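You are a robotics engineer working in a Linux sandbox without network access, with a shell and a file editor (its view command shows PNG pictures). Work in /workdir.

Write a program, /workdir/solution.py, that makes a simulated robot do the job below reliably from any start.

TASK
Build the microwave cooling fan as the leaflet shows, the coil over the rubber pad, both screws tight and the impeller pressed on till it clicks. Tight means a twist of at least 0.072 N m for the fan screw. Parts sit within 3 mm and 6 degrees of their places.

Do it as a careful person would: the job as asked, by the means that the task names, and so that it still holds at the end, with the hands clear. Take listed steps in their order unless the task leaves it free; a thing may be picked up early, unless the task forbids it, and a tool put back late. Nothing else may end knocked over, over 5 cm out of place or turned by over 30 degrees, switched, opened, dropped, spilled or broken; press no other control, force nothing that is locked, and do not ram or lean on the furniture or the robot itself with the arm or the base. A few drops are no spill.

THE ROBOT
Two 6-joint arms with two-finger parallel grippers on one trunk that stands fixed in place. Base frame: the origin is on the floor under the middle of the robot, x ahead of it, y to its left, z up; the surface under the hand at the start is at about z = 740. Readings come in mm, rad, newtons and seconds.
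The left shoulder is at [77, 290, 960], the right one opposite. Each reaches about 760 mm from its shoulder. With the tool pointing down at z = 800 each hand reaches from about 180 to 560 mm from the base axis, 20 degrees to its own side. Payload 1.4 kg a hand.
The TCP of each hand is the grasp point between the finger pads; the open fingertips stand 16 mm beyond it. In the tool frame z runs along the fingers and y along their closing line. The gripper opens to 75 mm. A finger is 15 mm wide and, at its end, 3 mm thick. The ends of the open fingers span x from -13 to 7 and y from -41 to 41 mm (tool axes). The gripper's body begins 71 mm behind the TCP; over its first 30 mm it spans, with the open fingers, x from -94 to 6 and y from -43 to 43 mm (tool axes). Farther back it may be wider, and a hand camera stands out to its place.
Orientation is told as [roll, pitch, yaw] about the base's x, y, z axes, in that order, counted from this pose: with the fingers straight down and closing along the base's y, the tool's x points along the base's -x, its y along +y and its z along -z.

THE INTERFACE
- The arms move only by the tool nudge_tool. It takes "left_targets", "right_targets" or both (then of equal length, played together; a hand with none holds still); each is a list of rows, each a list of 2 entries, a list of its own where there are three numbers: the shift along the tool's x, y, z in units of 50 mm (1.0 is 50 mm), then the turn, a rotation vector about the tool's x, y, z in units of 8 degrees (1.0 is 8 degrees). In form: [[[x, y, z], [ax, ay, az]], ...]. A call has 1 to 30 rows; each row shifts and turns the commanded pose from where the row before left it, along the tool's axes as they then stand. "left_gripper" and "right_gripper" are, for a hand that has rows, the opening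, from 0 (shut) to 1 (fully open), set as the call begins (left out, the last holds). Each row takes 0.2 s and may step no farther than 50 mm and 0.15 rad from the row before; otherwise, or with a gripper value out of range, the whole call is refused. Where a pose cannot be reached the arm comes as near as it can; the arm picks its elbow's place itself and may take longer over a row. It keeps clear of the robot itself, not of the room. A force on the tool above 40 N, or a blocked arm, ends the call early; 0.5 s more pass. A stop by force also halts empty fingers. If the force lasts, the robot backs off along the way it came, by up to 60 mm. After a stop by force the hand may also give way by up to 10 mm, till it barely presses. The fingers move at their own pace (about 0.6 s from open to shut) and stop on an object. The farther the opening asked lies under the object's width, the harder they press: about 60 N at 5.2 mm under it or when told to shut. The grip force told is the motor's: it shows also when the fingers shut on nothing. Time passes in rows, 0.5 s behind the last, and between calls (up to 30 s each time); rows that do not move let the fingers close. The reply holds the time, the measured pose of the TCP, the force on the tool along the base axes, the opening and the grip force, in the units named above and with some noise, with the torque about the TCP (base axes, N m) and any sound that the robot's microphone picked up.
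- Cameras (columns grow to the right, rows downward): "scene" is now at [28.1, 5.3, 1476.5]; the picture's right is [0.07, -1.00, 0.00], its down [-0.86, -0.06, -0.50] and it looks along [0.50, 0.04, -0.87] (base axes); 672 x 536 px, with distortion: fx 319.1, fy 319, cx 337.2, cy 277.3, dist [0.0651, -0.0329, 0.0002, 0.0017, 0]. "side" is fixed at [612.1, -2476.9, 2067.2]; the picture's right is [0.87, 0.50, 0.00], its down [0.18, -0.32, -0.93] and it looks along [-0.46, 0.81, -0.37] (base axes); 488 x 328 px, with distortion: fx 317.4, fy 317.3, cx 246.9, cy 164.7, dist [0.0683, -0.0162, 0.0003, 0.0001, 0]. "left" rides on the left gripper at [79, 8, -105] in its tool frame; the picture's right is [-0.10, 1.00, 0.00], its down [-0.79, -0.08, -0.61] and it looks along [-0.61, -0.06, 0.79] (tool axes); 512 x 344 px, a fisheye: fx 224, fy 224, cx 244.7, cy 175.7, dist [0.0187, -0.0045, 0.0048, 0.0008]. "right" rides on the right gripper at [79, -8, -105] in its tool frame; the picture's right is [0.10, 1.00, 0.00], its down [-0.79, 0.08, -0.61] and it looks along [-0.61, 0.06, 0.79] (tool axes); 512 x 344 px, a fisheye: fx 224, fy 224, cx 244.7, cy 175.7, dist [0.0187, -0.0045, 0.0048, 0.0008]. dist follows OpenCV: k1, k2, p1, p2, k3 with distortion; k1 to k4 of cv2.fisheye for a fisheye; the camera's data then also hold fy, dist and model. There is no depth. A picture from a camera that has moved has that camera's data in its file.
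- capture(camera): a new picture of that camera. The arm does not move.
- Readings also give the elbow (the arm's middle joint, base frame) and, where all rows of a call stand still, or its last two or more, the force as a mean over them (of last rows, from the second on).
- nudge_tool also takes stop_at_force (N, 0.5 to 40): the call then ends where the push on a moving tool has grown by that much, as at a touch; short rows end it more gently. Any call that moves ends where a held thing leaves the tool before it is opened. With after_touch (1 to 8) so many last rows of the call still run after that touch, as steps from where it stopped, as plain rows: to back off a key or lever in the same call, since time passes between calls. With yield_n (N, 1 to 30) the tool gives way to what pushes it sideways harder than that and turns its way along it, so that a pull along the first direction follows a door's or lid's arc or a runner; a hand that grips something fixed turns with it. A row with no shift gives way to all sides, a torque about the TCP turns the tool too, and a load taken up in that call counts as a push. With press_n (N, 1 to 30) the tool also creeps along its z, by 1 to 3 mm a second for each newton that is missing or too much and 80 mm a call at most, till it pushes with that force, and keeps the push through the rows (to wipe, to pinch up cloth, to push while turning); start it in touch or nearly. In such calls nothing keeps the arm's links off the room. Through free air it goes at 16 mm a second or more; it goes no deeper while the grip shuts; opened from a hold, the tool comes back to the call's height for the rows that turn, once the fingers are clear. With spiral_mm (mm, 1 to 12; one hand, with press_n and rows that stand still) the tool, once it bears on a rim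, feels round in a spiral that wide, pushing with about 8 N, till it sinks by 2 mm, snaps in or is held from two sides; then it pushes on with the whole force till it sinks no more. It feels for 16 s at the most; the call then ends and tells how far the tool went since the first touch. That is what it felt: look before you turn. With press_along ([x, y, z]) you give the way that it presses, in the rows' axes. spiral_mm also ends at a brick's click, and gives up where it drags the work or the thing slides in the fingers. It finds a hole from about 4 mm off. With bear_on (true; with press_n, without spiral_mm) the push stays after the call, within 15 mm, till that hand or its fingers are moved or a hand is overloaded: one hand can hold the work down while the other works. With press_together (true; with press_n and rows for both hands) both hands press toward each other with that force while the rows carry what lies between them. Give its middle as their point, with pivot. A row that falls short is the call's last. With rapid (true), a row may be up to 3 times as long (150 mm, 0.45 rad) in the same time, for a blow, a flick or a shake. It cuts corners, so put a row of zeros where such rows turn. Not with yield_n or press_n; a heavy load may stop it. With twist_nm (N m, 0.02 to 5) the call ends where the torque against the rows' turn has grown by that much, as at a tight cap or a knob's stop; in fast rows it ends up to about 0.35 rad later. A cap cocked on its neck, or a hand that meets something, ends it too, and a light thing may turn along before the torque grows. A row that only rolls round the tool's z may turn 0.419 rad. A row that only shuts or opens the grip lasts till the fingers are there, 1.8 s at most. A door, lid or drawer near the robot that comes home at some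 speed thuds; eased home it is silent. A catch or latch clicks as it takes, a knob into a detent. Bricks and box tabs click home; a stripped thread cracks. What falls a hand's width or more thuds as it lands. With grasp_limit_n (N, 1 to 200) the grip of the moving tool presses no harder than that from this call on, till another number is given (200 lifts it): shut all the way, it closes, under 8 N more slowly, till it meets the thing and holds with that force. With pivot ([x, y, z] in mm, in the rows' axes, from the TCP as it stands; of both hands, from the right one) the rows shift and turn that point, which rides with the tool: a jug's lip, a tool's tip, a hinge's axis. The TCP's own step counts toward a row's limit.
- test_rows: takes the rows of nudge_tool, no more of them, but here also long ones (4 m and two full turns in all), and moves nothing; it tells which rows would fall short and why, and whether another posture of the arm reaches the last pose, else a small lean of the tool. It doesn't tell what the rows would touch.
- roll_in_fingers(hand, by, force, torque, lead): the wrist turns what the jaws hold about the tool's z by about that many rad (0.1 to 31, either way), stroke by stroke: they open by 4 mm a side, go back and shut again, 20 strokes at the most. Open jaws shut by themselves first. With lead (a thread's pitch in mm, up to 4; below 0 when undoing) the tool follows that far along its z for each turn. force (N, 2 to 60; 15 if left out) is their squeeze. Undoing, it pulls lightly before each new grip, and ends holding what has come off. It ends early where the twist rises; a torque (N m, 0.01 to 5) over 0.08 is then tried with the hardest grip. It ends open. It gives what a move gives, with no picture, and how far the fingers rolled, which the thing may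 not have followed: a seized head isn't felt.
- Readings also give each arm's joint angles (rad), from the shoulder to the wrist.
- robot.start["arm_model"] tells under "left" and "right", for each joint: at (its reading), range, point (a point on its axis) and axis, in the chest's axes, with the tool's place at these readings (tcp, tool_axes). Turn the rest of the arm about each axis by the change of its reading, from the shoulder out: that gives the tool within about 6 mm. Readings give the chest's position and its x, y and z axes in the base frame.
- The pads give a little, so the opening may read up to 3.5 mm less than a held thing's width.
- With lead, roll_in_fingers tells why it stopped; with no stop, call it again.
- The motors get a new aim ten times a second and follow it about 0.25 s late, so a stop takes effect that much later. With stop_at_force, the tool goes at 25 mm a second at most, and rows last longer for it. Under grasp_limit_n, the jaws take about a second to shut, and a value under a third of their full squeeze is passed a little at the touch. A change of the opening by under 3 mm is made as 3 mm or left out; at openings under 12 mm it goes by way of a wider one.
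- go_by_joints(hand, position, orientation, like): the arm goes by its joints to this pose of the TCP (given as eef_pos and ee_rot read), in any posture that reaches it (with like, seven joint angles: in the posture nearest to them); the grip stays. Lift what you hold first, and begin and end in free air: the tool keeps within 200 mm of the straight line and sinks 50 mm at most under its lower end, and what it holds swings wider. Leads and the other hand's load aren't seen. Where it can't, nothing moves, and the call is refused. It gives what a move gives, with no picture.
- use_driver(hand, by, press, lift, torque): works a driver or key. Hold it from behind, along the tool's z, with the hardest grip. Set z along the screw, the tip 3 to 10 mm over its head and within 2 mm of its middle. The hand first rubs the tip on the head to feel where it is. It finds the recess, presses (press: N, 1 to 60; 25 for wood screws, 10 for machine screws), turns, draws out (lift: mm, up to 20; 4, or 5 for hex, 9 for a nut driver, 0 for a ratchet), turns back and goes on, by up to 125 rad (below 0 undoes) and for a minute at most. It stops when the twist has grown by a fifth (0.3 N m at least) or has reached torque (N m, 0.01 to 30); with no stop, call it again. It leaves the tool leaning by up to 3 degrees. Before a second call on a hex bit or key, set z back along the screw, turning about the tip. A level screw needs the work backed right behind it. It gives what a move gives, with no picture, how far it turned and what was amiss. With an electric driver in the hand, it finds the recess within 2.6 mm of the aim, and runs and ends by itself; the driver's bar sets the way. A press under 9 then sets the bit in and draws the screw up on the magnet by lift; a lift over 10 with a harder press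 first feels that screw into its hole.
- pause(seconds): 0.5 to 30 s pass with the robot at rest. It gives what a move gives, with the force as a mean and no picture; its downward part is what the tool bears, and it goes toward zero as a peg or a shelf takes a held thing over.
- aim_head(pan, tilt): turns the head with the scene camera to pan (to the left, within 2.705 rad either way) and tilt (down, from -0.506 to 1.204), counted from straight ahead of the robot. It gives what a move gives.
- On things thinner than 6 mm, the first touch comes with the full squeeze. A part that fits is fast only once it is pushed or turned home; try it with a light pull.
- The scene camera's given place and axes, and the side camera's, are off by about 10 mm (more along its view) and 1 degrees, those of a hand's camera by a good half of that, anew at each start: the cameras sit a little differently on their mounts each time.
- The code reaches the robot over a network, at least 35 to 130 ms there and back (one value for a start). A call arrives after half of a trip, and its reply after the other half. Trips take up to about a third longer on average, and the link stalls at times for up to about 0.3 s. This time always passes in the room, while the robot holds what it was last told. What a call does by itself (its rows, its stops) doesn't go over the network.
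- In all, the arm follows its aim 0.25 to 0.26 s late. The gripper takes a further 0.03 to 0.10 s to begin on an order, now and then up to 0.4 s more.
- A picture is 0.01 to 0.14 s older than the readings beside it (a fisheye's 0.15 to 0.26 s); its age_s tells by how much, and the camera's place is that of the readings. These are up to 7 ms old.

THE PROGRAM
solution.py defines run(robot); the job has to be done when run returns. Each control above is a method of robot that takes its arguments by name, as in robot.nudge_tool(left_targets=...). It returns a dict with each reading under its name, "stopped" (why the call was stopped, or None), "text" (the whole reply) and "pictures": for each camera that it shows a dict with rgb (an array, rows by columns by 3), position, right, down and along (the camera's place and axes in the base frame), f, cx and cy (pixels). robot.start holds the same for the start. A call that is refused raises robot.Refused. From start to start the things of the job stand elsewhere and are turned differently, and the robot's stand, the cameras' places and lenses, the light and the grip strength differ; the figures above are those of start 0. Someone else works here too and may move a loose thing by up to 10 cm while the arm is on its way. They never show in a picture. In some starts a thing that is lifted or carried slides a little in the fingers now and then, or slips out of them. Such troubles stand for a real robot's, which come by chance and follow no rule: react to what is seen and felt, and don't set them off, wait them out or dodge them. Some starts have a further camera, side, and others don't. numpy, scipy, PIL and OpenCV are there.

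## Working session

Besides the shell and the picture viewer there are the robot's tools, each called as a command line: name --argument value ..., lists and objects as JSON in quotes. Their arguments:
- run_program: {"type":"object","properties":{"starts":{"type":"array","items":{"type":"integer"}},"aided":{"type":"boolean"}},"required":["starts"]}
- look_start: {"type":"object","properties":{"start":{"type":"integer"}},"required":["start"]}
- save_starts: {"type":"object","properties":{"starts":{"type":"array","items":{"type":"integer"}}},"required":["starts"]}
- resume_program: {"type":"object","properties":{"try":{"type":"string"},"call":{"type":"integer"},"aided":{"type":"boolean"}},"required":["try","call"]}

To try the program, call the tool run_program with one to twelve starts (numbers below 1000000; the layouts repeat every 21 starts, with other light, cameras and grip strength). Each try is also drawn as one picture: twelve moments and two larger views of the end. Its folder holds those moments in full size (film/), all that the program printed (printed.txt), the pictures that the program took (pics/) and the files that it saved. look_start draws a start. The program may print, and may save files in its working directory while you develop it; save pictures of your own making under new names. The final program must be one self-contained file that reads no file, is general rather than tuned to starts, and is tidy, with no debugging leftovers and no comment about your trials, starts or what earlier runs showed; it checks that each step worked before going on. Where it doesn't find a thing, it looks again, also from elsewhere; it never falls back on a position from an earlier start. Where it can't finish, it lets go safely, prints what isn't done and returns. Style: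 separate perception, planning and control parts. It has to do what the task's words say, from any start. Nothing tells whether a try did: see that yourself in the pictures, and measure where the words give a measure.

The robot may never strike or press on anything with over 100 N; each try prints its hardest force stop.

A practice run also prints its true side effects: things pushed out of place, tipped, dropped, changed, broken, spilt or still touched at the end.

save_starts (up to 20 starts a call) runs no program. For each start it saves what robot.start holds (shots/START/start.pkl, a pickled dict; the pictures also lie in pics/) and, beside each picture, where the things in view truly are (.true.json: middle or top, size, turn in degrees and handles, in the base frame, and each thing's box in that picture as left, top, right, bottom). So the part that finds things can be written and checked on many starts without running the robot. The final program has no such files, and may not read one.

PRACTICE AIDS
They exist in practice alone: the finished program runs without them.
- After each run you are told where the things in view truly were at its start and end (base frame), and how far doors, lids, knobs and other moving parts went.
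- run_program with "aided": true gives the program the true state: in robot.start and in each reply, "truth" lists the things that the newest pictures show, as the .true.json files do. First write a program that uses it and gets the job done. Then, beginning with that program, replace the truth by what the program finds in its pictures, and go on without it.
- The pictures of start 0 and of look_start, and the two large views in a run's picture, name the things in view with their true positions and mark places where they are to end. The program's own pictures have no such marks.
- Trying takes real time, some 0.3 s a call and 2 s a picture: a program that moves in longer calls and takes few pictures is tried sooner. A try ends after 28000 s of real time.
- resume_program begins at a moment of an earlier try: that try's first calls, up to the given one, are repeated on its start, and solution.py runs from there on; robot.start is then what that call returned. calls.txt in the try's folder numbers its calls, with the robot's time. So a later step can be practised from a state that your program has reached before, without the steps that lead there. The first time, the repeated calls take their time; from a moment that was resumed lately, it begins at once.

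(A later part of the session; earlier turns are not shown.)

```bash
cd /workdir && cat src/60_arm.py src/40_calib.py
```

```text
# ======================================================================
# Control: the arm
# ======================================================================

class Slack:
    """Learns how far each joint's command has to lead the joint: friction, sag and the load's weight."""

    STIFFNESS = np.array([80.0, 80.0, 80.0, 10.0, 10.0, 10.0])
    NOISE = np.array([2.5, 4.0, 5.0, 4.0, 2.0, 2.0]) * 1e-3

    def __init__(self, kinematics):
        self.kinematics = kinematics
        self.state = np.r_[0, -4, -2, 0, 0, 0, 10, 27, 18, 22, 20, 19, 0] * 1e-3
        self.covariance = np.diag(np.r_[1.5, 4, 4, 3, 2, 2, 1.5, 3, 3, 3, 2, 2, 0] ** 2 * 1e-6)

    def _terms(self, q, sense):
        weight = 9.81e-3 * self.kinematics.jacobian(q)[2] / self.STIFFNESS
        friction = np.ones(6)
        friction[1] += 0.06 * (self.kinematics.gravity_torques(q)[1] - 8)
        return np.c_[np.eye(6), np.diag(sense * friction), weight]

    def lead(self, q, sense=0.0):
        return self._terms(q, sense) @ self.state

    def friction(self, q):
        return self.lead(q, np.ones(6)) - self.lead(q)

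    def learn(self, q, sense, lead):
        terms = self._terms(q, sense)[sense != 0]
        if len(terms):
            self.covariance[:6, :6] += np.diag((0.15 * self.NOISE) ** 2)
            spread = terms @ self.covariance @ terms.T + np.diag(self.NOISE[sense != 0] ** 2)
            bound = 2.5 * np.sqrt(np.diag(spread))
            gain = self.covariance @ terms.T @ np.linalg.inv(spread)
            self.state = self.state + gain @ np.clip(lead[sense != 0] - terms @ self.state, -bound, bound)
            self.covariance = self.covariance - gain @ terms @ self.covariance

    def carry(self, mass):
        self.state[12] = mass
        self.covariance[12] = self.covariance[:, 12] = 0
        self.covariance[12, 12] = (0.3 * mass) ** 2


class Arm:
    """Moves one hand along paths of true poses."""

    ROW_MM, ROW_RAD, MOST_ROWS = 50.0, np.radians(8), 30
    LONGEST_MM, LONGEST_RAD = 48.0, 0.145
    SMALLEST_MOVE = 0.002
    TRIM_NOISE = np.array([0, 0, 0, 4.0, 1.8, 3.0]) * 1e-3
    LASH = np.array([1.5, 0.01, 0.01, 0.5, 0.8, 0.7]) * 1e-3
    WIND_UP = np.array([0.15, 0.05, 0.06, 0.06, 0.08, 0.07])

    def __init__(self, robot, side):
        self.robot, self.side = robot, side
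        self.kinematics = Kinematics(side, robot.start)
        self.slack = Slack(self.kinematics)
        self.trim_lead, self.trims = np.array([0, 0, 0, 2.5, -1.3, -5.0]) * 1e-3, np.zeros(6)
        self.in_step = False
        self.heard = ""
        self.load = None
        self.mishaps = []
        self.aim = self._pose_in(robot.start)
        self.motors, self.sense = self.kinematics.solve(self.aim), np.zeros(6)
        self._read(robot.start)
        view = robot.start["pictures"][side]
        axes = Rotation.from_matrix(np.array([view["right"], view["down"], view["along"]]).T).as_matrix()
        self.calibration = Calibration(self.kinematics, inverse(self.aim) @ pose(axes, view["position"]))

    @property
    def tool(self):
        return self.calibration.tool(self.joints)

    @property
    def lowest(self):
        """The height of the fingertips."""
        return Hand.lowest(self.tool, self.opening)

    def _pose_in(self, reply):
        axes = Rotation.from_euler("xyz", reply[self.side + "_ee_rot"]).as_matrix()
        return pose(axes, reply[self.side + "_eef_pos"]) @ TOOL_DOWN

    def _read(self, reply):
        self.reply = reply
        self.opening = reply[self.side + "_gripper_width"]
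        self.squeeze = reply[self.side + "_gripper_force"] #DBG
        self.moment = reply[self.side + "_moment"][2]
        angles = self.kinematics.own_angles(np.array(reply[self.side + "_joint angles"])[Kinematics.REAL_JOINTS])
        motors = self.kinematics.refine(angles, self._pose_in(reply))
        self.sense = np.clip(self.sense + (motors - self.motors) / self.LASH, -1, 1)
        self.motors = motors
        strain = np.clip(self.kinematics.solve(self.aim) - motors, -0.08, 0.08)
        self.joints = motors - self.LASH * self.sense - self.WIND_UP * strain

    def photograph(self):
        return Picture(self.robot.capture(camera=self.side)["pictures"][self.side], self)

    def rows(self, aims, stretch):
        rows = []
        for aim in aims:
            twist = to_twist(inverse(self.aim) @ aim)
            count = int(max(norm(twist[:3]) / self.LONGEST_MM, norm(twist[3:]) / self.LONGEST_RAD) / stretch) + 1
            for stop in [blend(self.aim, aim, (i + 1) / count) for i in range(count)]:
                twist = to_twist(inverse(self.aim) @ stop)
                rows.append([(twist[:3] / self.ROW_MM).tolist(), (twist[3:] / self.ROW_RAD).tolist()])
                self.aim = stop
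        return rows

    def command(self, joint_rows, opening=None, **options):
        """Sends joint commands, one for each row."""
        rows = self.rows(self.kinematics.forward(np.array(joint_rows)), 3 if options.get("rapid") else 1)
        if opening is not None:
            options[self.side + "_gripper"] = float(np.clip(opening / Hand.FULL_OPENING, 0, 1))
        for first in range(0, len(rows), self.MOST_ROWS):
            reply = self.robot.nudge_tool(**{self.side + "_targets": rows[first:first + self.MOST_ROWS]}, **options)
            self.heard += reply["text"]
            stopped = str(reply["stopped"] or "")
            if stopped:
                self.aim = self._pose_in(reply)
            self.in_step &= not stopped and "out of reach" not in reply["text"]
            self._read(reply)
            if "left the tool" in stopped or self.load and self.opening < self.load.least_opening:
                raise Slipped(f"the {self.side} hand has lost its hold")
            if stopped:
                raise Failed(f"the {self.side} arm was stopped: {stopped}")

    def resynchronise(self):
        """Gives an absolute command, so that the commanded pose is known. The hand must be in free air."""
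        if not self.in_step:
            aim = self.kinematics.forward(self.joints)
            angles = Rotation.from_matrix((aim @ TOOL_DOWN)[:3, :3]).as_euler("xyz")
            try:
                reply = self.robot.go_by_joints(hand=self.side, position=aim[:3, 3].tolist(), orientation=angles.tolist())
            except self.robot.Refused:
                return
            self.aim, self.in_step = aim, True
            self._read(reply)

    def _timed(self, path, speed):
        """Joint positions along a path, one for each row, slower toward both its ends."""
        tools = self.kinematics.forward(path)
        turns = norm(rotation_vector(tools[:-1, :3, :3].swapaxes(1, 2) @ tools[1:, :3, :3]))
        along = np.r_[0, np.cumsum(np.maximum(norm(np.diff(tools[:, :3, 3], axis=0)), 330 * turns))]
        marks = np.linspace(0, along[-1], 200)
        speeds = np.minimum(speed, np.minimum(45 + 3.5 * marks, 18 + 4 * marks[::-1]))
        times = np.r_[0, np.cumsum(np.diff(marks) / speeds[1:])]
        stops = np.interp(np.linspace(0, times[-1], 2 + int(times[-1] / 0.2))[1:], times, marks)
        return np.stack([np.interp(stops, along, angles) for angles in path.T], -1)

    def follow(self, path, speed=225.0, press=0.0, free=True, wait=0, **options):
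        """Follows a path of joint angles, leading each joint by its friction.

        The hand first waits for some rows, and at the end the shoulder pushes on downward by press (mm).
        """
        reached, sense, travelled = self.joints, np.zeros(6), np.zeros(6)
        commands = []
        for q in self._timed(np.vstack([reached, path]), speed):
            way = np.where(np.abs(q - reached) > self.SMALLEST_MOVE, np.sign(q - reached), sense)
            step = np.where(way * (q - reached) > 0, q - reached, 0)
            reached, travelled, sense = reached + step, np.where(way == sense, travelled, 0) + step, way
            commands.append(reached + self.slack.lead(q, sense))
        first = np.sign(np.round((commands[0] - self.joints - self.slack.lead(self.joints)) / 0.01))
        start = [self.joints + self.slack.lead(self.joints, share * first) for share in [0.0] * wait + [0.7]]
        end = [commands[-1], commands[-1], reached + self.slack.lead(reached)]
        if press:
            end = [commands[-1], commands[-1] + self._lowering(press / 2)] + [self._pressing(reached, press)] * 2
        self.command(start + commands + end, **options)
        if free and not press and self.kinematics.bend(reached) > 0.45:
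            self.slack.learn(reached, sense * (np.abs(travelled) > 0.012), commands[-1] - self.joints)

    def line_to(self, goal, start=None):
        start = self.tool if start is None else start
        path = straight(self.calibration, start, goal)
        if path is None:
            ends, margins = self.calibration.joints(np.array([start, goal]))
            if margins[1] < 0.005:
                raise Failed(f"the {self.side} arm does not reach there")
            return joint_line(*ends)
        return path

    def glide(self, *goals, speed=120.0, **options):
        """Goes in straight lines through these poses."""
        self.follow(np.vstack([self.line_to(goal, start) for start, goal in zip((None, *goals), goals)]), speed, **options)

    def land(self, *goals, speed=80.0, tolerance=3.5):
        """Glides, and comes anew from a little higher while it ends too far off."""
        for _ in range(3):
            self.glide(*goals, speed=speed)
            error = apply(self.tool, Hand.PAD) - apply(goals[-1], Hand.PAD)
            say('     land', now(), error) #DBG
            if norm(error) < tolerance:
                return
            self.rise(10 - min(error[2], 5))
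            goals, tolerance = [moved(goals[-1], -0.5 * np.clip(error, -4, 4))], tolerance + 1.5

    def sweep(self, path, opening=None, press=0.0):
        """Sets the fingers, then turns the wrist quickly along a path. The shoulder may press down meanwhile."""
        stops = np.vstack([self.joints, path[(len(path) - 1) % 2::2]])
        senses = np.clip(np.diff(stops, axis=0) * (0, 0, 0, 1, 1, 1) / self.SMALLEST_MOVE, -1, 1) + SHOULDER * bool(press)
        rows = [q + self.slack.lead(q, sense) + self._lowering(press) for q, sense in zip(stops[1:], senses)]
        start = np.r_[path[0, :3], self.joints[3:]]
        waiting = [] if opening is None else [start + self.slack.lead(start)] * 3
        self.command(waiting + rows + rows[-1:], opening, rapid=True)

    def grip(self, opening, **options):
        """Shuts or opens the fingers, the arm's command staying as it is."""
        self.command([self.kinematics.solve(self.aim)], opening, **options)

    def take(self, load):
        self.load = load
        self.slack.carry(load.part.mass)

    def release(self, opening):
        self.load = None
        self.slack.carry(0.0)
        self.grip(min(opening, Hand.FULL_OPENING), grasp_limit_n=200)

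    def rise(self, height, speed=120.0):
        """Goes straight up, or by the shoulder where that is out of reach."""
        path = straight(self.calibration, self.tool, raised(self.calibration, self.tool, height))
        self.follow(joint_line(self.joints, self.joints - self._lowering(height)) if path is None else path, speed, free=False)

    def _lowering(self, depth):
        """The turn of the shoulder that lowers the hand by this much."""
        return SHOULDER * depth / -self.kinematics.jacobian(self.joints)[2, 1]

    def _yielding(self, q, force):
        """How far the joints give under a force that the fingertips exert."""
        return self.kinematics.jacobian(q, apply(self.kinematics.forward(q), Hand.PAD))[:3].T @ force * 1e-3 / Slack.STIFFNESS

    def _pressing(self, q, depth):
        """The command that presses down by the shoulder while friction keeps the other joints still."""
        lowering = self._lowering(depth)
        braced = self._yielding(q, -UP)
        bound = 0.6 * self.slack.friction(q)
        return q + self.slack.lead(q, SHOULDER) + lowering + np.clip(braced * lowering[1] / braced[1], -bound, bound) * (1 - SHOULDER)

    def _lowered_to(self, point, height):
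        """The joint angles at which the shoulder alone has brought a point of the hand to this height."""
        q = self.joints
        for _ in range(3):
            place = apply(self.calibration.tool(q), point)
            q = q + SHOULDER * (height - place[2]) / self.kinematics.jacobian(q, place)[2, 1]
        return q

    def hover_for(self, goal, gap):
        """The pose from which the shoulder alone lowers the hand to the goal."""
        q, _ = self.calibration.joints(goal)
        return self.calibration.tool(q + SHOULDER * gap / self.kinematics.jacobian(q)[2, 1])

    def trim(self, goal, point, tolerance, span=0.0, tries=3, level=False):
        """Corrects with the wrist where a point of the hand will come down, or where it is if it stays level.

        The span (mm) weighs the hand's turn. Returns how far (mm) it still misses.
        """
        target = apply(goal, point)
        weights = np.array([1, 1, 0, 9, 9, span])
        for attempt in range(tries + 1):
            q = self.joints if level else self._lowered_to(point, target[2])
            tool = self.calibration.tool(q)
            error = weights * np.r_[target - apply(tool, point), rotation_vector(goal[:3, :3] @ tool[:3, :3].T)]
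            miss = norm(error[[0, 1, 5]])
            if miss < tolerance * (1 + 0.25 * attempt) or attempt == tries:
                return miss
            effects = self.kinematics.jacobian(q, target)
            effects = weights[:, None] * (effects - (not level) * np.outer(effects[:, 1], effects[2] / effects[2, 1]))
            steps = [np.linalg.solve(e.T @ e + np.diag([1, 1, 1, 1, 1, 60.0]), e.T @ error)
                     for e in (effects * np.r_[0, 0, 0, used] for used in itertools.product((0, 1), repeat=3))]
            self._step_wrist(min(steps[1:], key=lambda step: norm(error - effects @ step) ** 2 + 60 * step[5] ** 2
                                 + (norm(effects.T) ** 2) @ (self.TRIM_NOISE * (step != 0)) ** 2))

    def _step_wrist(self, step):
        """Lands wrist joints finely: each backs off, and then comes to its goal from the same side as ever."""
        q, used = self.joints, 1.0 * (step != 0)
        back = q + step - 0.018 * used + self.slack.lead(q, -used)
        stroke = q + step + self.slack.lead(q, used) + self.trim_lead * used
        self.command([back] * (2 if np.abs(step).max() < 0.03 else 3) + [stroke] * 3 + [q + step + self.slack.lead(q)])
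        say('     wrist', now(), self.side, (step*1e3).round()[3:], 'short', ((q+step-self.joints)*used*1e3).round(1)[3:], 'lead', ((self.trim_lead+self.slack.lead(q,used))*1e3).round()[3:]) #DBG
        self.trims += used
        self.trim_lead += used * np.clip(q + step - self.joints, -0.012, 0.012) / np.clip(self.trims + 0.5, 1, 4)

    def dip(self, point, height, press, opening=None):
        """Lowers a point of the hand to this height by the shoulder alone, and presses on by some mm."""
        q, end = self.joints, self._pressing(self._lowered_to(point, height), press)
        start = q + self.slack.lead(q, SHOULDER)
        self.command([start + share * (end - start) for share in (0.15, 0.45, 0.75, 1, 1)], opening)

    def rub(self, strength=3.0):
        """Keeps pressing while it pushes sideways all round, ever harder, till the part finds its guide."""
        pressing = self.kinematics.solve(self.aim)
        angles, forces = np.arange(14) * 1.87, np.linspace(1.2, strength, 14)
        self.command([pressing + self._yielding(self.joints, force * np.array([np.cos(a), np.sin(a), 0])) * (1, 0, 1, 1, 1, 6)
                      for a, force in zip(angles, forces)] + [pressing])

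    def push(self, force, rows=5):
        """Presses straight down with this force (N)."""
        q, start = self.joints, self.kinematics.solve(self.aim)
        yielding = self._yielding(q, -force * UP)
        end = q + self.slack.lead(q, np.clip(yielding / self.slack.friction(q), -1, 1) * (SHOULDER + 0.5 * (1 - SHOULDER))) + yielding
        self.command(np.linspace(start, end, rows + 1)[1:])

    def ease(self, rows=2):
        """Takes the strain off the arm where it is."""
        self.command(np.linspace(self.kinematics.solve(self.aim), self.joints + self.slack.lead(self.joints), rows + 1)[1:])

# ======================================================================
# Perception: calibration
# ======================================================================

class Calibration:
    """Where the hand and its camera truly are for given readings."""

    OFFSET, FLEX, HAND, ROOT = slice(0, 6), slice(6, 12), slice(12, 18), slice(18, 24)
    USUAL = np.r_[np.zeros(6), 0, 0.0006, 0.001, 0.010, 0.015, 0, np.zeros(12)]
    SPREAD = np.r_[0.03, 0.02, 0.02, 0.04, 0.03, 0.06, 1e-6, 4e-4, 4e-4, 0.004, 0.004, 1e-6,
                   0.8, 0.6, 0.6, 0.004, 0.007, 0.004, 1.0, 1.0, 3.0, 0.004, 0.007, 1e-6]
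    JOINT_NOISE = 0.0013

    def __init__(self, kinematics, mount):
        self.kinematics, self.mount = kinematics, mount
        self.values = self.USUAL.copy()
        self.table_tint = None

    def _trunk(self, values):
        return shift(*self.kinematics.root) @ from_twist(values[self.ROOT]) @ shift(*-self.kinematics.root)

    def tool(self, q, values=None, torques=None):
        v = self.values if values is None else values
        torques = self.kinematics.gravity_torques(q) if torques is None else torques
        flange = self.kinematics.forward(q + v[self.OFFSET] + v[self.FLEX] * torques)
        return self._trunk(v) @ flange @ from_twist(v[self.HAND])

    def joints(self, tools):
        """The readings that bring the hand to these poses, and their margins from the limits."""
        v = self.values
        q = self.kinematics.solve(inverse(self._trunk(v)) @ tools @ inverse(from_twist(v[self.HAND])))
        read = q - v[self.OFFSET] - v[self.FLEX] * self.kinematics.gravity_torques(q)
        return read, np.where(self.kinematics.bend(q) > 1e-6, self.kinematics.margin(read), -1.0)

    def find_mount(self, pictures):
        """Places the camera on the hand by the outlines of the fingers."""
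        sights = [Sight(p, Hand.shape(round(p.opening, 1)), self.mount) for p in pictures]
        steps = lattice(1.5, 16, 13, 20)
        best = steps[sum(scan(s, np.eye(4), steps) for s in sights).argmax()]
        fit = fit_pose(sights, shift(*best), spread(6, 0.006), expected=np.eye(4))
        if fit.quality < 0.5:
            raise Failed("the hand's camera does not show the fingers clearly")
        self.mount = inverse(fit.frame) @ self.mount

    def find_tint(self, pictures):
        """Takes the commonest tint on the bench for the table's, as this camera shows it."""
        tints = np.vstack([p.logarithms[2::4, 2::4, 1:][p.on_bench] for p in pictures])
        counts, *edges = np.histogram2d(*tints.T, bins=np.arange(-0.7, 0.7, 0.01))
        peak = np.unravel_index(cv2.GaussianBlur(counts, (0, 0), 1.2).argmax(), counts.shape)
        self.table_tint = edges[0][list(peak)] + 0.005


@dataclass
class Sighting:
    """A thing's pose in a camera's frame, and the covariance of that pose."""

    picture: Picture
    thing: Thing
    seen: np.ndarray
    covariance: np.ndarray


def calibrate(sightings):
    """Fits the arms' errors, and the places of the sighted things on the table, to the sightings."""
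    things = list(dict.fromkeys(s.thing for s in sightings))
    calibrations = list(dict.fromkeys(s.picture.arm.calibration for s in sightings))
    frames, count = np.array([thing.frame for thing in things]), 3 * len(things)

    def misfit_of(calibration):
        group = [s for s in sightings if s.picture.arm.calibration is calibration]
        index = [things.index(s.thing) for s in group]
        joints = np.array([s.picture.joints for s in group])
        torques = calibration.kinematics.gravity_torques(joints)
        seen = calibration.mount @ np.array([s.seen for s in group])
        jacobians = calibration.kinematics.jacobian(joints, frames[index, :3, 3]) * Calibration.JOINT_NOISE
        local = np.array([np.kron(np.eye(2), frame[:3, :3].T) for frame in frames[index]]) @ jacobians
        noise = np.array([s.covariance for s in group]) + local @ local.swapaxes(1, 2) + spread(0.3, 0.003)
        whiten = np.linalg.inv(np.linalg.cholesky(noise))

        def misfit(scaled, places):
            tools = calibration.tool(joints, Calibration.USUAL + scaled * Calibration.SPREAD, torques)
            error = inverse(places[index]) @ tools @ seen
            return (whiten @ np.c_[error[:, :3, 3], rotation_vector(error[:, :3, :3])][..., None]).ravel()
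        return misfit

    def places_of(x):
        steps = x[:count].reshape(-1, 3)
        places = turn(2, steps[:, 2] / 100) @ frames
        places[:, :3, 3] = frames[:, :3, 3] + steps * (1, 1, 0)
        return places

    def residuals(x):
        places = places_of(x)
        errors = np.concatenate([f(scaled, places) for f, scaled in zip(misfits, np.split(x[count:], len(misfits)))])
        return np.r_[errors / (1 + (errors / 2.5) ** 2) ** 0.3, x[:count] / 100, x[count:]]

    misfits = [misfit_of(calibration) for calibration in calibrations]
    start = np.r_[np.zeros(count), np.concatenate([(c.values - c.USUAL) / c.SPREAD for c in calibrations])]
    solution = least_squares(residuals, start, method="lm", max_nfev=10 * len(start), ftol=1e-3).x
    for calibration, scaled in zip(calibrations, np.split(solution[count:], len(calibrations))):
        calibration.values = Calibration.USUAL + scaled * Calibration.SPREAD
    for thing, place in zip(things, places_of(solution)):
        thing.frame = place
```

```bash
cd /workdir && cat src/45_bench.py src/70_scout.py
```

```text
# ======================================================================
# Perception: what stands where
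# ======================================================================

class Bench:
    """What is known of the bench: the base with what is built on it, the loose parts and all else."""

    SEARCH_ORDER = (STATOR, IMPELLER, BLUE_BRIDGE, ROTOR, FLAT_BRIDGE, COLLAR, SPACER, GROMMET, SCREW)
    LANDMARKS = (BLUE_BRIDGE, FLAT_BRIDGE, COLLAR, SPACER, GROMMET)
    LEAST_SCORE = 0.1

    def __init__(self):
        self.base = None
        self.built = []
        self.loose = []
        self.vacated = []
        self.clutter = np.zeros(BENCH.size, np.float32)
        self.bare = np.zeros(BENCH.size, bool)

    @property
    def assembly(self):
        return [self.base] + [Thing(thing.part, self.base.frame @ thing.frame) for thing in self.built]

    @property
    def things(self):
        return self.assembly + self.loose

    @property
    def top(self):
        """How high the assembly stands over the table."""
        return max(apply(thing.frame, thing.part.shape.points)[:, 2].max() for thing in self.assembly) - TABLE_Z

    def relief(self, without=None, lenient=False):
        """What the hands must clear. Lenient: whatever unknown lies close round the thing left out is taken as low."""
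        clutter = self.clutter.copy()
        if lenient:
            clutter[(norm(BENCH.centres() - without.middle[:2]) < without.radius + 25) & (clutter < TABLE_Z + 33)] = 0
        return Relief([thing for thing in self.things if thing is not without], clutter, without)

    def foreseen(self, part):
        """The bench as it will be when the last part of this kind is due."""
        due = max(index for index, slot in enumerate(LEAFLET) if slot.part is part)
        later = copy.copy(self)
        later.built = [Thing(slot.part, slot.frame) for slot in LEAFLET[:due]]
        later.loose = [thing for thing in self.loose if any(slot.part is thing.part for slot in LEAFLET[due:])]
        return later

    def entry(self, slot):
        """Where a part's origin meets its guide as that truly stands, in the base's frame."""
        point = apply(slot.frame, (slot.entry - slot.seat) * UP)
        for thing, its_slot in zip(self.built, LEAFLET):
            if thing.part is slot.guide:
                return apply(thing.frame @ inverse(its_slot.frame), point)
        return point

    def missing(self, part):
        """How many parts of this kind are neither built in nor known on the bench."""
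        return sum(slot.part is part for slot in LEAFLET) - sum(thing.part is part for thing in self.things)

    def sight(self, picture, thing, held=None):
        """A thing in a picture, with the hand and whatever else may hide it."""
        camera = picture.camera
        screens = [(Hand.shape(round(picture.opening)), picture.tool)]
        way = thing.middle - camera[:3, 3]
        for other in self.things + [held] * (held is not None):
            offset = other.middle - camera[:3, 3]
            aside = norm(offset - way * np.clip(offset @ way / (way @ way), 0, 1))
            if aside < thing.radius + other.radius and (other.part is not thing.part or norm(offset - way) > 8):
                screens.append((other.part.shape, other.frame))
        return Sight(picture, thing.part.shape, camera, screens)

    def best_sights(self, pictures, thing, count):
        """The sights that show most of a thing, and from nearest."""
        distances = [norm(picture.camera[:3, 3] - thing.middle) for picture in pictures]
        sights = [(self.sight(picture, thing), d) for picture, d in zip(pictures, distances) if d < 560]
        shown = np.array([len(sight.edges(thing.frame)[0]) for sight, _ in sights])
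        merits = shown / np.array([d for _, d in sights]) ** 2
        return [sights[i][0] for i in np.argsort(-merits)[:count] if shown[i] > max(0.5 * shown.max(), 12)]

    def find_base(self, pictures):
        """Finds the base wherever it stands. Returns its sightings, by which the arms may be calibrated."""
        half_turn = np.arange(0, np.pi, 0.1)
        rough = search(BASE, BASE.rest, pictures, [p.clear for p in pictures], BENCH, 1, half_turn[::3])[0][1]
        former, near, fits = self.base, Chart.around(rough[:3, 3], 145), []
        self.base = Thing(BASE, rough)
        for sight in self.best_sights(pictures, self.base, 9):
            frame = search(BASE, BASE.rest, [sight.picture], [sight.picture.clear], near, 1, half_turn)[0][1]
            way = unit(frame[:3, 3] - sight.camera[:3, 3])
            steps = np.vstack([lattice(2.5, 8, 8, 0) + depth * way for depth in (-20, 0, 20)])
            fit = max((locate([sight], frame @ turn(2, flip), steps, spread(10, 0.06), turn(2, [-0.05, 0, 0.05]),
                              (6, 5, 4, 3, 2, 2, 1.5, 1.5)) for flip in (0, np.pi)), key=lambda fit: fit.quality)
            if fit.quality > 0.6:
                fits.append((sight, fit))
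        if not fits:
            self.base = former
            raise Failed("the fan's base is not to be seen")
        best = max(fits, key=lambda pair: pair[1].quality * np.sqrt(pair[1].count))[1].frame
        self.base.frame = planar(*best[:2, 3], heading(best))
        return [Sighting(sight.picture, self.base, inverse(sight.camera) @ fit.frame, fit.covariance)
                for sight, fit in fits if abs(wrap(heading(fit.frame) - heading(best))) < 0.5]

    def refine(self, pictures, reach):
        """Calibrates the arms by the base and by the small flat parts, each sought this far from its place."""
        sightings = []
        for sight in self.best_sights(pictures, self.base, 20):
            fit = locate([sight], self.base.frame, lattice(2, reach, reach, 0), spread(8, 0.04), reaches=(5, 4, 3, 2, 1.5, 1.5))
            if fit.quality > 0.58:
                sightings.append(Sighting(sight.picture, self.base, inverse(sight.camera) @ fit.frame, 1.5 * fit.covariance))
        for thing in [thing for thing in self.loose if thing.part in self.LANDMARKS]:
            for sight in self.best_sights(pictures, thing, 7):
                fit = locate([sight], thing.frame, lattice(1.5, 5, 5, 0), spread((4, 4, 0.1), (1e-3, 1e-3, 0.05)))
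                way = inverse(fit.frame) @ sight.camera[:, 3]
                covariance = spread(0.003 * norm(way), 1.0)
                covariance[:3, :3] += 0.01 * np.outer(way[:3], way[:3])
                if fit.quality > 0.5:
                    sightings.append(Sighting(sight.picture, thing, inverse(sight.camera) @ fit.frame, covariance))
        if sightings:
            calibrate(sightings)

    def find(self, part, pictures, chart=BENCH, rests=None, ignored=()):
        """Adds those of the missing parts of a kind that the pictures show."""
        masks = [picture.beside([*self.things, *ignored]) for picture in pictures]
        rated = []
        for rest in rests or [part.rest]:
            for score, frame in search(part, rest, pictures, masks, chart, self.missing(part) + 5):
                thing = Thing(part, frame)
                sights = self.best_sights(pictures, thing, 4) if score > self.LEAST_SCORE else []
                if sights:
                    quality = self.settle(thing, sights)
                    rated.append((0.5 * score + quality, thing))
                    DBG.append((part.name,score,quality,thing)) #DBG
        for merit, thing in sorted(rated, key=lambda pair: -pair[0]):
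            if merit > 0.58 and self.missing(part) and all(norm(thing.middle - other.middle) > 9 for other in self.things):
                self.loose.append(thing)

    @staticmethod
    def settle(thing, sights):
        """Fits a thing that lies on the table to its sights. Returns how well they show it, each by itself."""
        if thing.part is SCREW:
            shines = sorted(locate_screw([sight], thing, 5)[1] for sight in sights)
            thing.frame = locate_screw(sights, thing, 6)[0]
            return 0.38 + 0.02 * min(shines[-2:][0] + 5, 0)
        tilt, swing = 0.12 if thing.part is STATOR else 1e-3, 4 / thing.radius * (thing.part.period > 0)
        turns = thing.swung(np.unique(np.array([-0.7, 0, 0.7]) * swing))
        doubt = spread((3, 3, 0.5 + 30 * tilt), (tilt, tilt, swing + 1e-3), thing.upright)
        steps = lattice(2, 8, 8, 4) + 2 * UP if thing.part is STATOR else lattice(1.5, 5, 5, 0)
        thing.frame = locate(sights, thing.frame, steps, doubt, turns, (4, 3, 3, 2, 2, 1.5)).frame
        return np.mean([fit_pose([sight], thing.frame, spread(1.5, 1e-3), (3, 2, 1.5)).quality for sight in sights])

    def survey(self, pictures):
        """Finds the missing parts, and maps what else stands about."""
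        for part in self.SEARCH_ORDER:
            if self.missing(part):
                self.find(part, pictures)
        self.clutter, self.bare = map_clutter(pictures, self.things)

    def remove(self, thing):
        """Notes that a loose thing is no longer where it was."""
        self.loose.remove(thing)
        self.vacated.append(Thing(thing.part, thing.frame))
        self.bare |= norm(BENCH.centres() - thing.middle[:2]) < thing.radius + 6

    def resight(self, thing, picture, reach):
        """A loose thing's pose by a close picture, sought this far from where it was; or None if it is not there."""
        sight, large = self.sight(picture, thing), thing.radius > 20
        if thing.part is SCREW:
            frame, shine = locate_screw([sight], thing, reach, HEADINGS if reach > 5 else np.arange(-2, 3) * 0.15)
            seen('resight screw', sight, Fit(frame,0,shine/60,0), thing.frame) #DBG
            return frame if shine > 9 else None
        tilt = 0.05 if thing.part is STATOR else 0.012 if large else 1e-3
        swing = 0.1 * (thing.part.period > 0)
        doubt = spread((4, 4, 3 if large else 0.5), (tilt, tilt, swing + 1e-3), thing.upright)
        turns = thing.swung(np.unique(swing * lattice(0.5, reach / 8 + 0.5)))
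        fit = locate([sight], thing.frame, lattice(1 + (reach > 12), reach, reach, 0), doubt, turns)
        seen('resight '+thing.part.name, sight, fit, thing.frame, 'colour %.2f'%colour_shown(sight, Thing(thing.part, fit.frame))) #DBG
        alike = thing.part is FLAT_BRIDGE or colour_shown(sight, Thing(thing.part, fit.frame)) > 0.2
        return fit.frame if fit.quality > 0.45 and alike else None

    def follow(self, thing, picture, reaches=(4,)):
        """Betters a loose thing's pose, seeking it ever farther. Returns whether it is there."""
        for reach in reaches:
            frame = self.resight(thing, picture, reach)
            if frame is not None:
                thing.frame = frame
                return True
        return False

    def sight_base(self, picture, held=None):
        """The base's pose as this picture shows it, with the arm's error at that posture; or None."""
        sight = self.sight(picture, self.base, held)
        fit = locate([sight], self.base.frame, lattice(1.5, 6, 6, 0), spread(4, 0.02), reaches=(5, 4, 3, 2, 2, 1.5, 1.5))
        seen('base', sight, fit, self.base.frame) #DBG
        if fit.quality < 0.55 or fit.count < 40:
            return None
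        self.base.frame = planar(*fit.frame[:2, 3], heading(fit.frame))
        return fit.frame

    def sight_built(self, picture, base, thing, held=None):
        """Follows a built part within its play. Returns how much of the part's colour shows."""
        frame = base @ thing.frame
        sight = self.sight(picture, Thing(thing.part, frame), held)
        play = spread(0.1, (0.012, 0.012, 1e-3)) if thing.part is ROTOR else spread((0.3, 0.3, 0.3), (1e-3, 1e-3, 0.02))
        leans = [from_twist(np.r_[0, 0, 0, step, 0]) for step in lattice(0.015, 0.031, 0.031)] if thing.part is ROTOR else [np.eye(4)]
        fit = locate([sight], frame, np.zeros((1, 3)), play, leans)
        colour = colour_shown(sight, Thing(thing.part, fit.frame))
        seen('built '+thing.part.name, sight, fit, frame, 'colour %.2f'%colour) #DBG
        if fit.quality > 0.5:
            thing.frame = inverse(base) @ fit.frame
        return colour

    def shows_last_built(self, picture):
        """Whether a picture shows the colour of the part last put in; None if it does not show the base."""
        base = self.sight_base(picture)
        return None if base is None else bool(self.sight_built(picture, base, self.built[-1]) > 0.05)

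    def sight_screw(self, picture, base, screw):
        """Follows a screw down its hole."""
        frame = base @ screw.frame
        sight = self.sight(picture, Thing(SCREW, frame))
        heights = np.arange(BRIDGE_TOP - 14.5, BRIDGE_TOP - 4, 0.5) - screw.frame[2, 3]
        fit = locate([sight], frame, heights[:, None] * base[:3, 2], spread((0.3, 0.3, 1.0), 1e-3))
        seen('screw', sight, fit, frame, (inverse(base)@fit.frame)[:3,3]) #DBG
        if fit.quality > 0.4:
            screw.frame = moved(screw.frame, ((inverse(base) @ fit.frame) - screw.frame)[2, 3] * UP)
        return fit.quality


def colour_shown(sight, thing):
    """How much of a thing's visible skin has one of its colours."""
    picture, shape = sight.picture, thing.part.shape
    points = shape.skin[::1 + len(shape.skin) // 1500]
    points = points[~shape.hides(apply(inverse(thing.frame), sight.camera[:3, 3]), points, -1.1)]
    pixels = picture.project(apply(inverse(sight.camera) @ thing.frame, points))
    columns, rows = np.rint(pixels[picture.inside(pixels)]).astype(int).T
    shares = np.maximum.reduce([picture.share(patch.colour) for patch in thing.part.patches])[rows, columns]
    clear = picture.clear[rows, columns]
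    return (shares * clear / 255).sum() / (clear.sum() + 5)


@dataclass(eq=False)
class Load:
    """A part in a hand, with its pose in the tool's frame."""

    part: Part
    grip: Grip
    in_hand: np.ndarray

    def __post_init__(self):
        """The pads centre the part and square it up."""
        axes, closing = self.in_hand[:3, :3], np.array([0.0, 1.0, 0.0])
        across = unit(closing - axes[1, 2] * axes[:, 2]) if self.grip.axis is None else axes[:, self.grip.axis]
        point = apply(self.in_hand, self.grip.point)
        squaring = rotation(np.cross(across * np.sign(across[1]), closing))
        self.in_hand = pose(squaring, point * (1, 0, 1)) @ shift(*-point) @ self.in_hand

    @property
    def least_opening(self):
        """An opening under which the pads cannot be holding the part."""
        return max(1.8, 0.7 * self.grip.width - 4)

    def at(self, tool):
        return Thing(self.part, tool @ self.in_hand)

    @property
    def points(self):
        skin = self.part.shape.skin
        return apply(self.in_hand, skin[::1 + len(skin) // 400])

    def resight(self, picture):
        """Follows the part where it has slid or swung between the pads."""
        sight = Sight(picture, self.part.shape, picture.arm.calibration.mount, [(Hand.shape(round(picture.opening, 1)), np.eye(4))])
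        down = unit(-picture.tool[2, :3] * (1, 0, 1))
        axes = self.in_hand[:3, :3].T @ np.c_[np.cross((0, 1, 0), down), (0, 1, 0), down]
        swing = 0.008 if self.part.grips[0].axis is None and self.part.shape.ball[1] < 11 and lean(self.part.rest) < 1 else 0.04
        doubt = spread((0.4, 0.2, 1.2), (0.008, swing, 0.008), pose(axes, self.grip.point))
        swings = pose(axes, self.grip.point) @ turn(1, np.arange(-2, 3) * 1.7 * swing) @ inverse(pose(axes, self.grip.point))
        fit = fit_pose([sight], self.in_hand, doubt, (3, 2, 2, 1.5, 1.5))
        slid = locate([sight], self.in_hand, np.arange(-2, 9)[:, None] * down, doubt, swings)
        best = slid if slid.quality > fit.quality + (0.2 if self.part is SCREW else 0.05) else fit
        seen('held '+self.part.name, sight, best, self.in_hand, 'slid' if best is slid else '', best.frame[:3,3]) #DBG
        self.in_hand = best.frame

    def settle_screw(self, picture):
        """Finds how a screw has swung and skewed as the pads took its head. The bare table must lie behind it."""
        tool, head = picture.tool, shift(*self.grip.point)
        across = unit(np.cross((0, 1, 0), self.in_hand[:3, 2]))
        axes = head @ pose(self.in_hand[:3, :3].T @ np.c_[across, np.cross(self.in_hand[:3, 2], across), self.in_hand[:3, 2]])
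        leans, slides = lattice(0.05, 0.31, 0.41), lattice(0.4, 1.3, 0.5, 2.1)
        frames = [tool @ self.in_hand @ axes @ from_twist(np.r_[0, 0, 0, lean, 0]) @ inverse(axes) for lean in leans]
        penalties = (norm(leans / (0.15, 0.1)) ** 2)[:, None] + norm(slides / (0.8, 0.4, 1.2)) ** 2
        sight = Sight(picture, SCREW.shape, picture.camera)
        frame, shine = locate_steel([sight], frames, slides @ (tool @ self.in_hand @ axes)[:3, :3].T, 0.3 * penalties)
        seen('settled screw', sight, Fit(frame,0,shine/60,0), tool @ self.in_hand, 'lean', rotation_vector((inverse(tool@self.in_hand@axes)@frame@axes)[:3,:3])) #DBG
        self.in_hand = inverse(tool) @ frame


# ======================================================================
# Control: moving about and looking round
# ======================================================================

class Crew:
    """The two arms at the bench. One works while the other waits at its side."""

    # Poses of the left hand (x, y, yaw, pitch), high and near the robot; the right hand's are mirrored.
    WAITING = (255, 470, 0.5, 0.0)
    FIRST_VIEWS = ((300, 400, 0, -0.55), (320, 270, -0.5, -0.35), (290, 240, 0, 0.1), (330, 110, 0, -0.55),
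                   (300, 40, -0.9, 0), (275, 300, 0, -0.1), WAITING)
    HEIGHT = 950.0

    def __init__(self, robot):
        self.arms = [Arm(robot, side) for side in SIDES]
        self.bench = Bench()
        self.pictures = []
        self.working = None

    def posture(self, arm, x, y, yaw, pitch):
        side = np.sign(arm.kinematics.root[1])
        return arm.calibration.joints(tool_pose((x, side * y, self.HEIGHT), side * yaw, pitch))[0]

    def travel(self, arm, joints, opening=None):
        """Brings an arm to a posture, over all that stands on the bench."""
        if self.working not in (None, arm):
            self.withdraw()
        self.working = arm
        arm.resynchronise()
        widest = max(opening or 0, arm.opening)
        arm.follow(plan_transit(arm.calibration, self.bench.relief(), arm.joints, joints, widest, arm.load), opening=opening)

    def approach(self, arm, tool, opening=None):
        joints, margin = arm.calibration.joints(tool)
        if margin < 0.01:
            raise Failed(f"the {arm.side} arm does not reach there")
        self.travel(arm, joints, opening)

    def withdraw(self):
        if self.working:
            self.travel(self.working, self.posture(self.working, *self.WAITING))
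            self.working = None

    def view(self, arm, target, distance, earlier=()):
        """A picture of a place, in a list; the list is empty if this arm cannot look there."""
        postures = np.array([picture.joints for picture in earlier if picture.arm is arm])
        joints = plan_view(arm, target, self.bench.relief(), distance, postures)
        if joints is None:
            return []
        self.travel(arm, joints, None if arm.load else Hand.FULL_OPENING)
        return [arm.photograph()]

    def views(self, target, distances):
        """Pictures of a place from several sides, by the working arm unless it is loaded or does not reach."""
        pictures = []
        for arm in sorted(self.arms, key=lambda arm: (arm.load is not None, arm is not self.working)):
            for distance in distances[len(pictures):]:
                pictures += self.view(arm, target, distance, pictures)
        return pictures

    def wake(self):
        """Brings both arms to their sides, and finds how their cameras sit."""
        for arm in self.arms:
            arm.resynchronise()
            arm.follow(joint_line(arm.joints, self.posture(arm, *self.WAITING)), opening=Hand.FULL_OPENING)
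            wide = arm.photograph()
            arm.grip(35)
            arm.calibration.find_mount([wide, arm.photograph()])

    def glance(self):
        """Finds the base and the leaflet from near the robot, before any hand goes out over the bench."""
        for arm in self.arms:
            pictures = []
            for view in self.FIRST_VIEWS:
                arm.follow(joint_line(arm.joints, self.posture(arm, *view)), opening=Hand.FULL_OPENING)
                pictures.append(arm.photograph())
            arm.calibration.find_tint(pictures)
            self.pictures += pictures
        calibrate(self.bench.find_base(self.pictures))
        self.bench.refine(self.pictures, 16)
        self.bench.clutter, self.bench.bare = map_clutter(self.pictures, self.bench.things)
        self.bench.clutter[self.bench.clutter > TABLE_Z + 25] += 55

    def tour(self):
        """Looks at the base from many postures, which calibrates the arms, and over the whole bench."""
        for arm in self.arms:
            pictures = []
            for distance in (290, 330, 270, 310):
                pictures += self.view(arm, self.bench.base.middle, distance, pictures)
            self.pictures += pictures
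            for _ in range(3):
                self.pictures += self.view(arm, least_seen(arm, self.bench, self.pictures), 290)
        self.bench.refine(self.pictures, 8)
        self.bench.survey(self.pictures)
        self.bench.refine(self.pictures, 2)
        self.bench.clutter, self.bench.bare = map_clutter(self.pictures, self.bench.things)

    def seek(self, part, near=None):
        """Looks for a missing part: round a place, then in the first pictures, then afresh all over the bench."""
        bench, wanted = self.bench, self.bench.missing(part)
        if near is not None:
            bench.find(part, self.views(np.r_[near[:2], TABLE_Z], (280, 250)), Chart.around(near, 140))
        if bench.missing(part) == wanted:
            bench.find(part, self.pictures, ignored=bench.vacated)
        if bench.missing(part) == wanted:
            pictures = []
            for arm in sorted(self.arms, key=lambda arm: arm is not self.working):
                for _ in range(5):
                    pictures += self.view(arm, least_seen(arm, bench, pictures), 270)
            bench.find(part, pictures)

    def seek_base(self):
        """Makes sure of the base's place, and looks for it anew if it has been moved."""
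        pictures = self.views(self.bench.base.middle, (300, 330, 280))
        if all(self.bench.sight_base(picture) is None for picture in pictures):
            self.bench.find_base(pictures)

    def confirm_last_built(self, pictures):
        """Makes sure that the part last put in is there, looking from other sides where it does not show."""
        bench = self.bench
        shown = [bench.shows_last_built(picture) for picture in pictures]
        if not any(shown):
            shown += [bench.shows_last_built(picture) for picture in self.views(bench.assembly[-1].middle, (230, 260))]
        if not any(shown) and shown.count(False) > 1:
            raise Failed(f"the {bench.built.pop().part.name} is not in its place")
```

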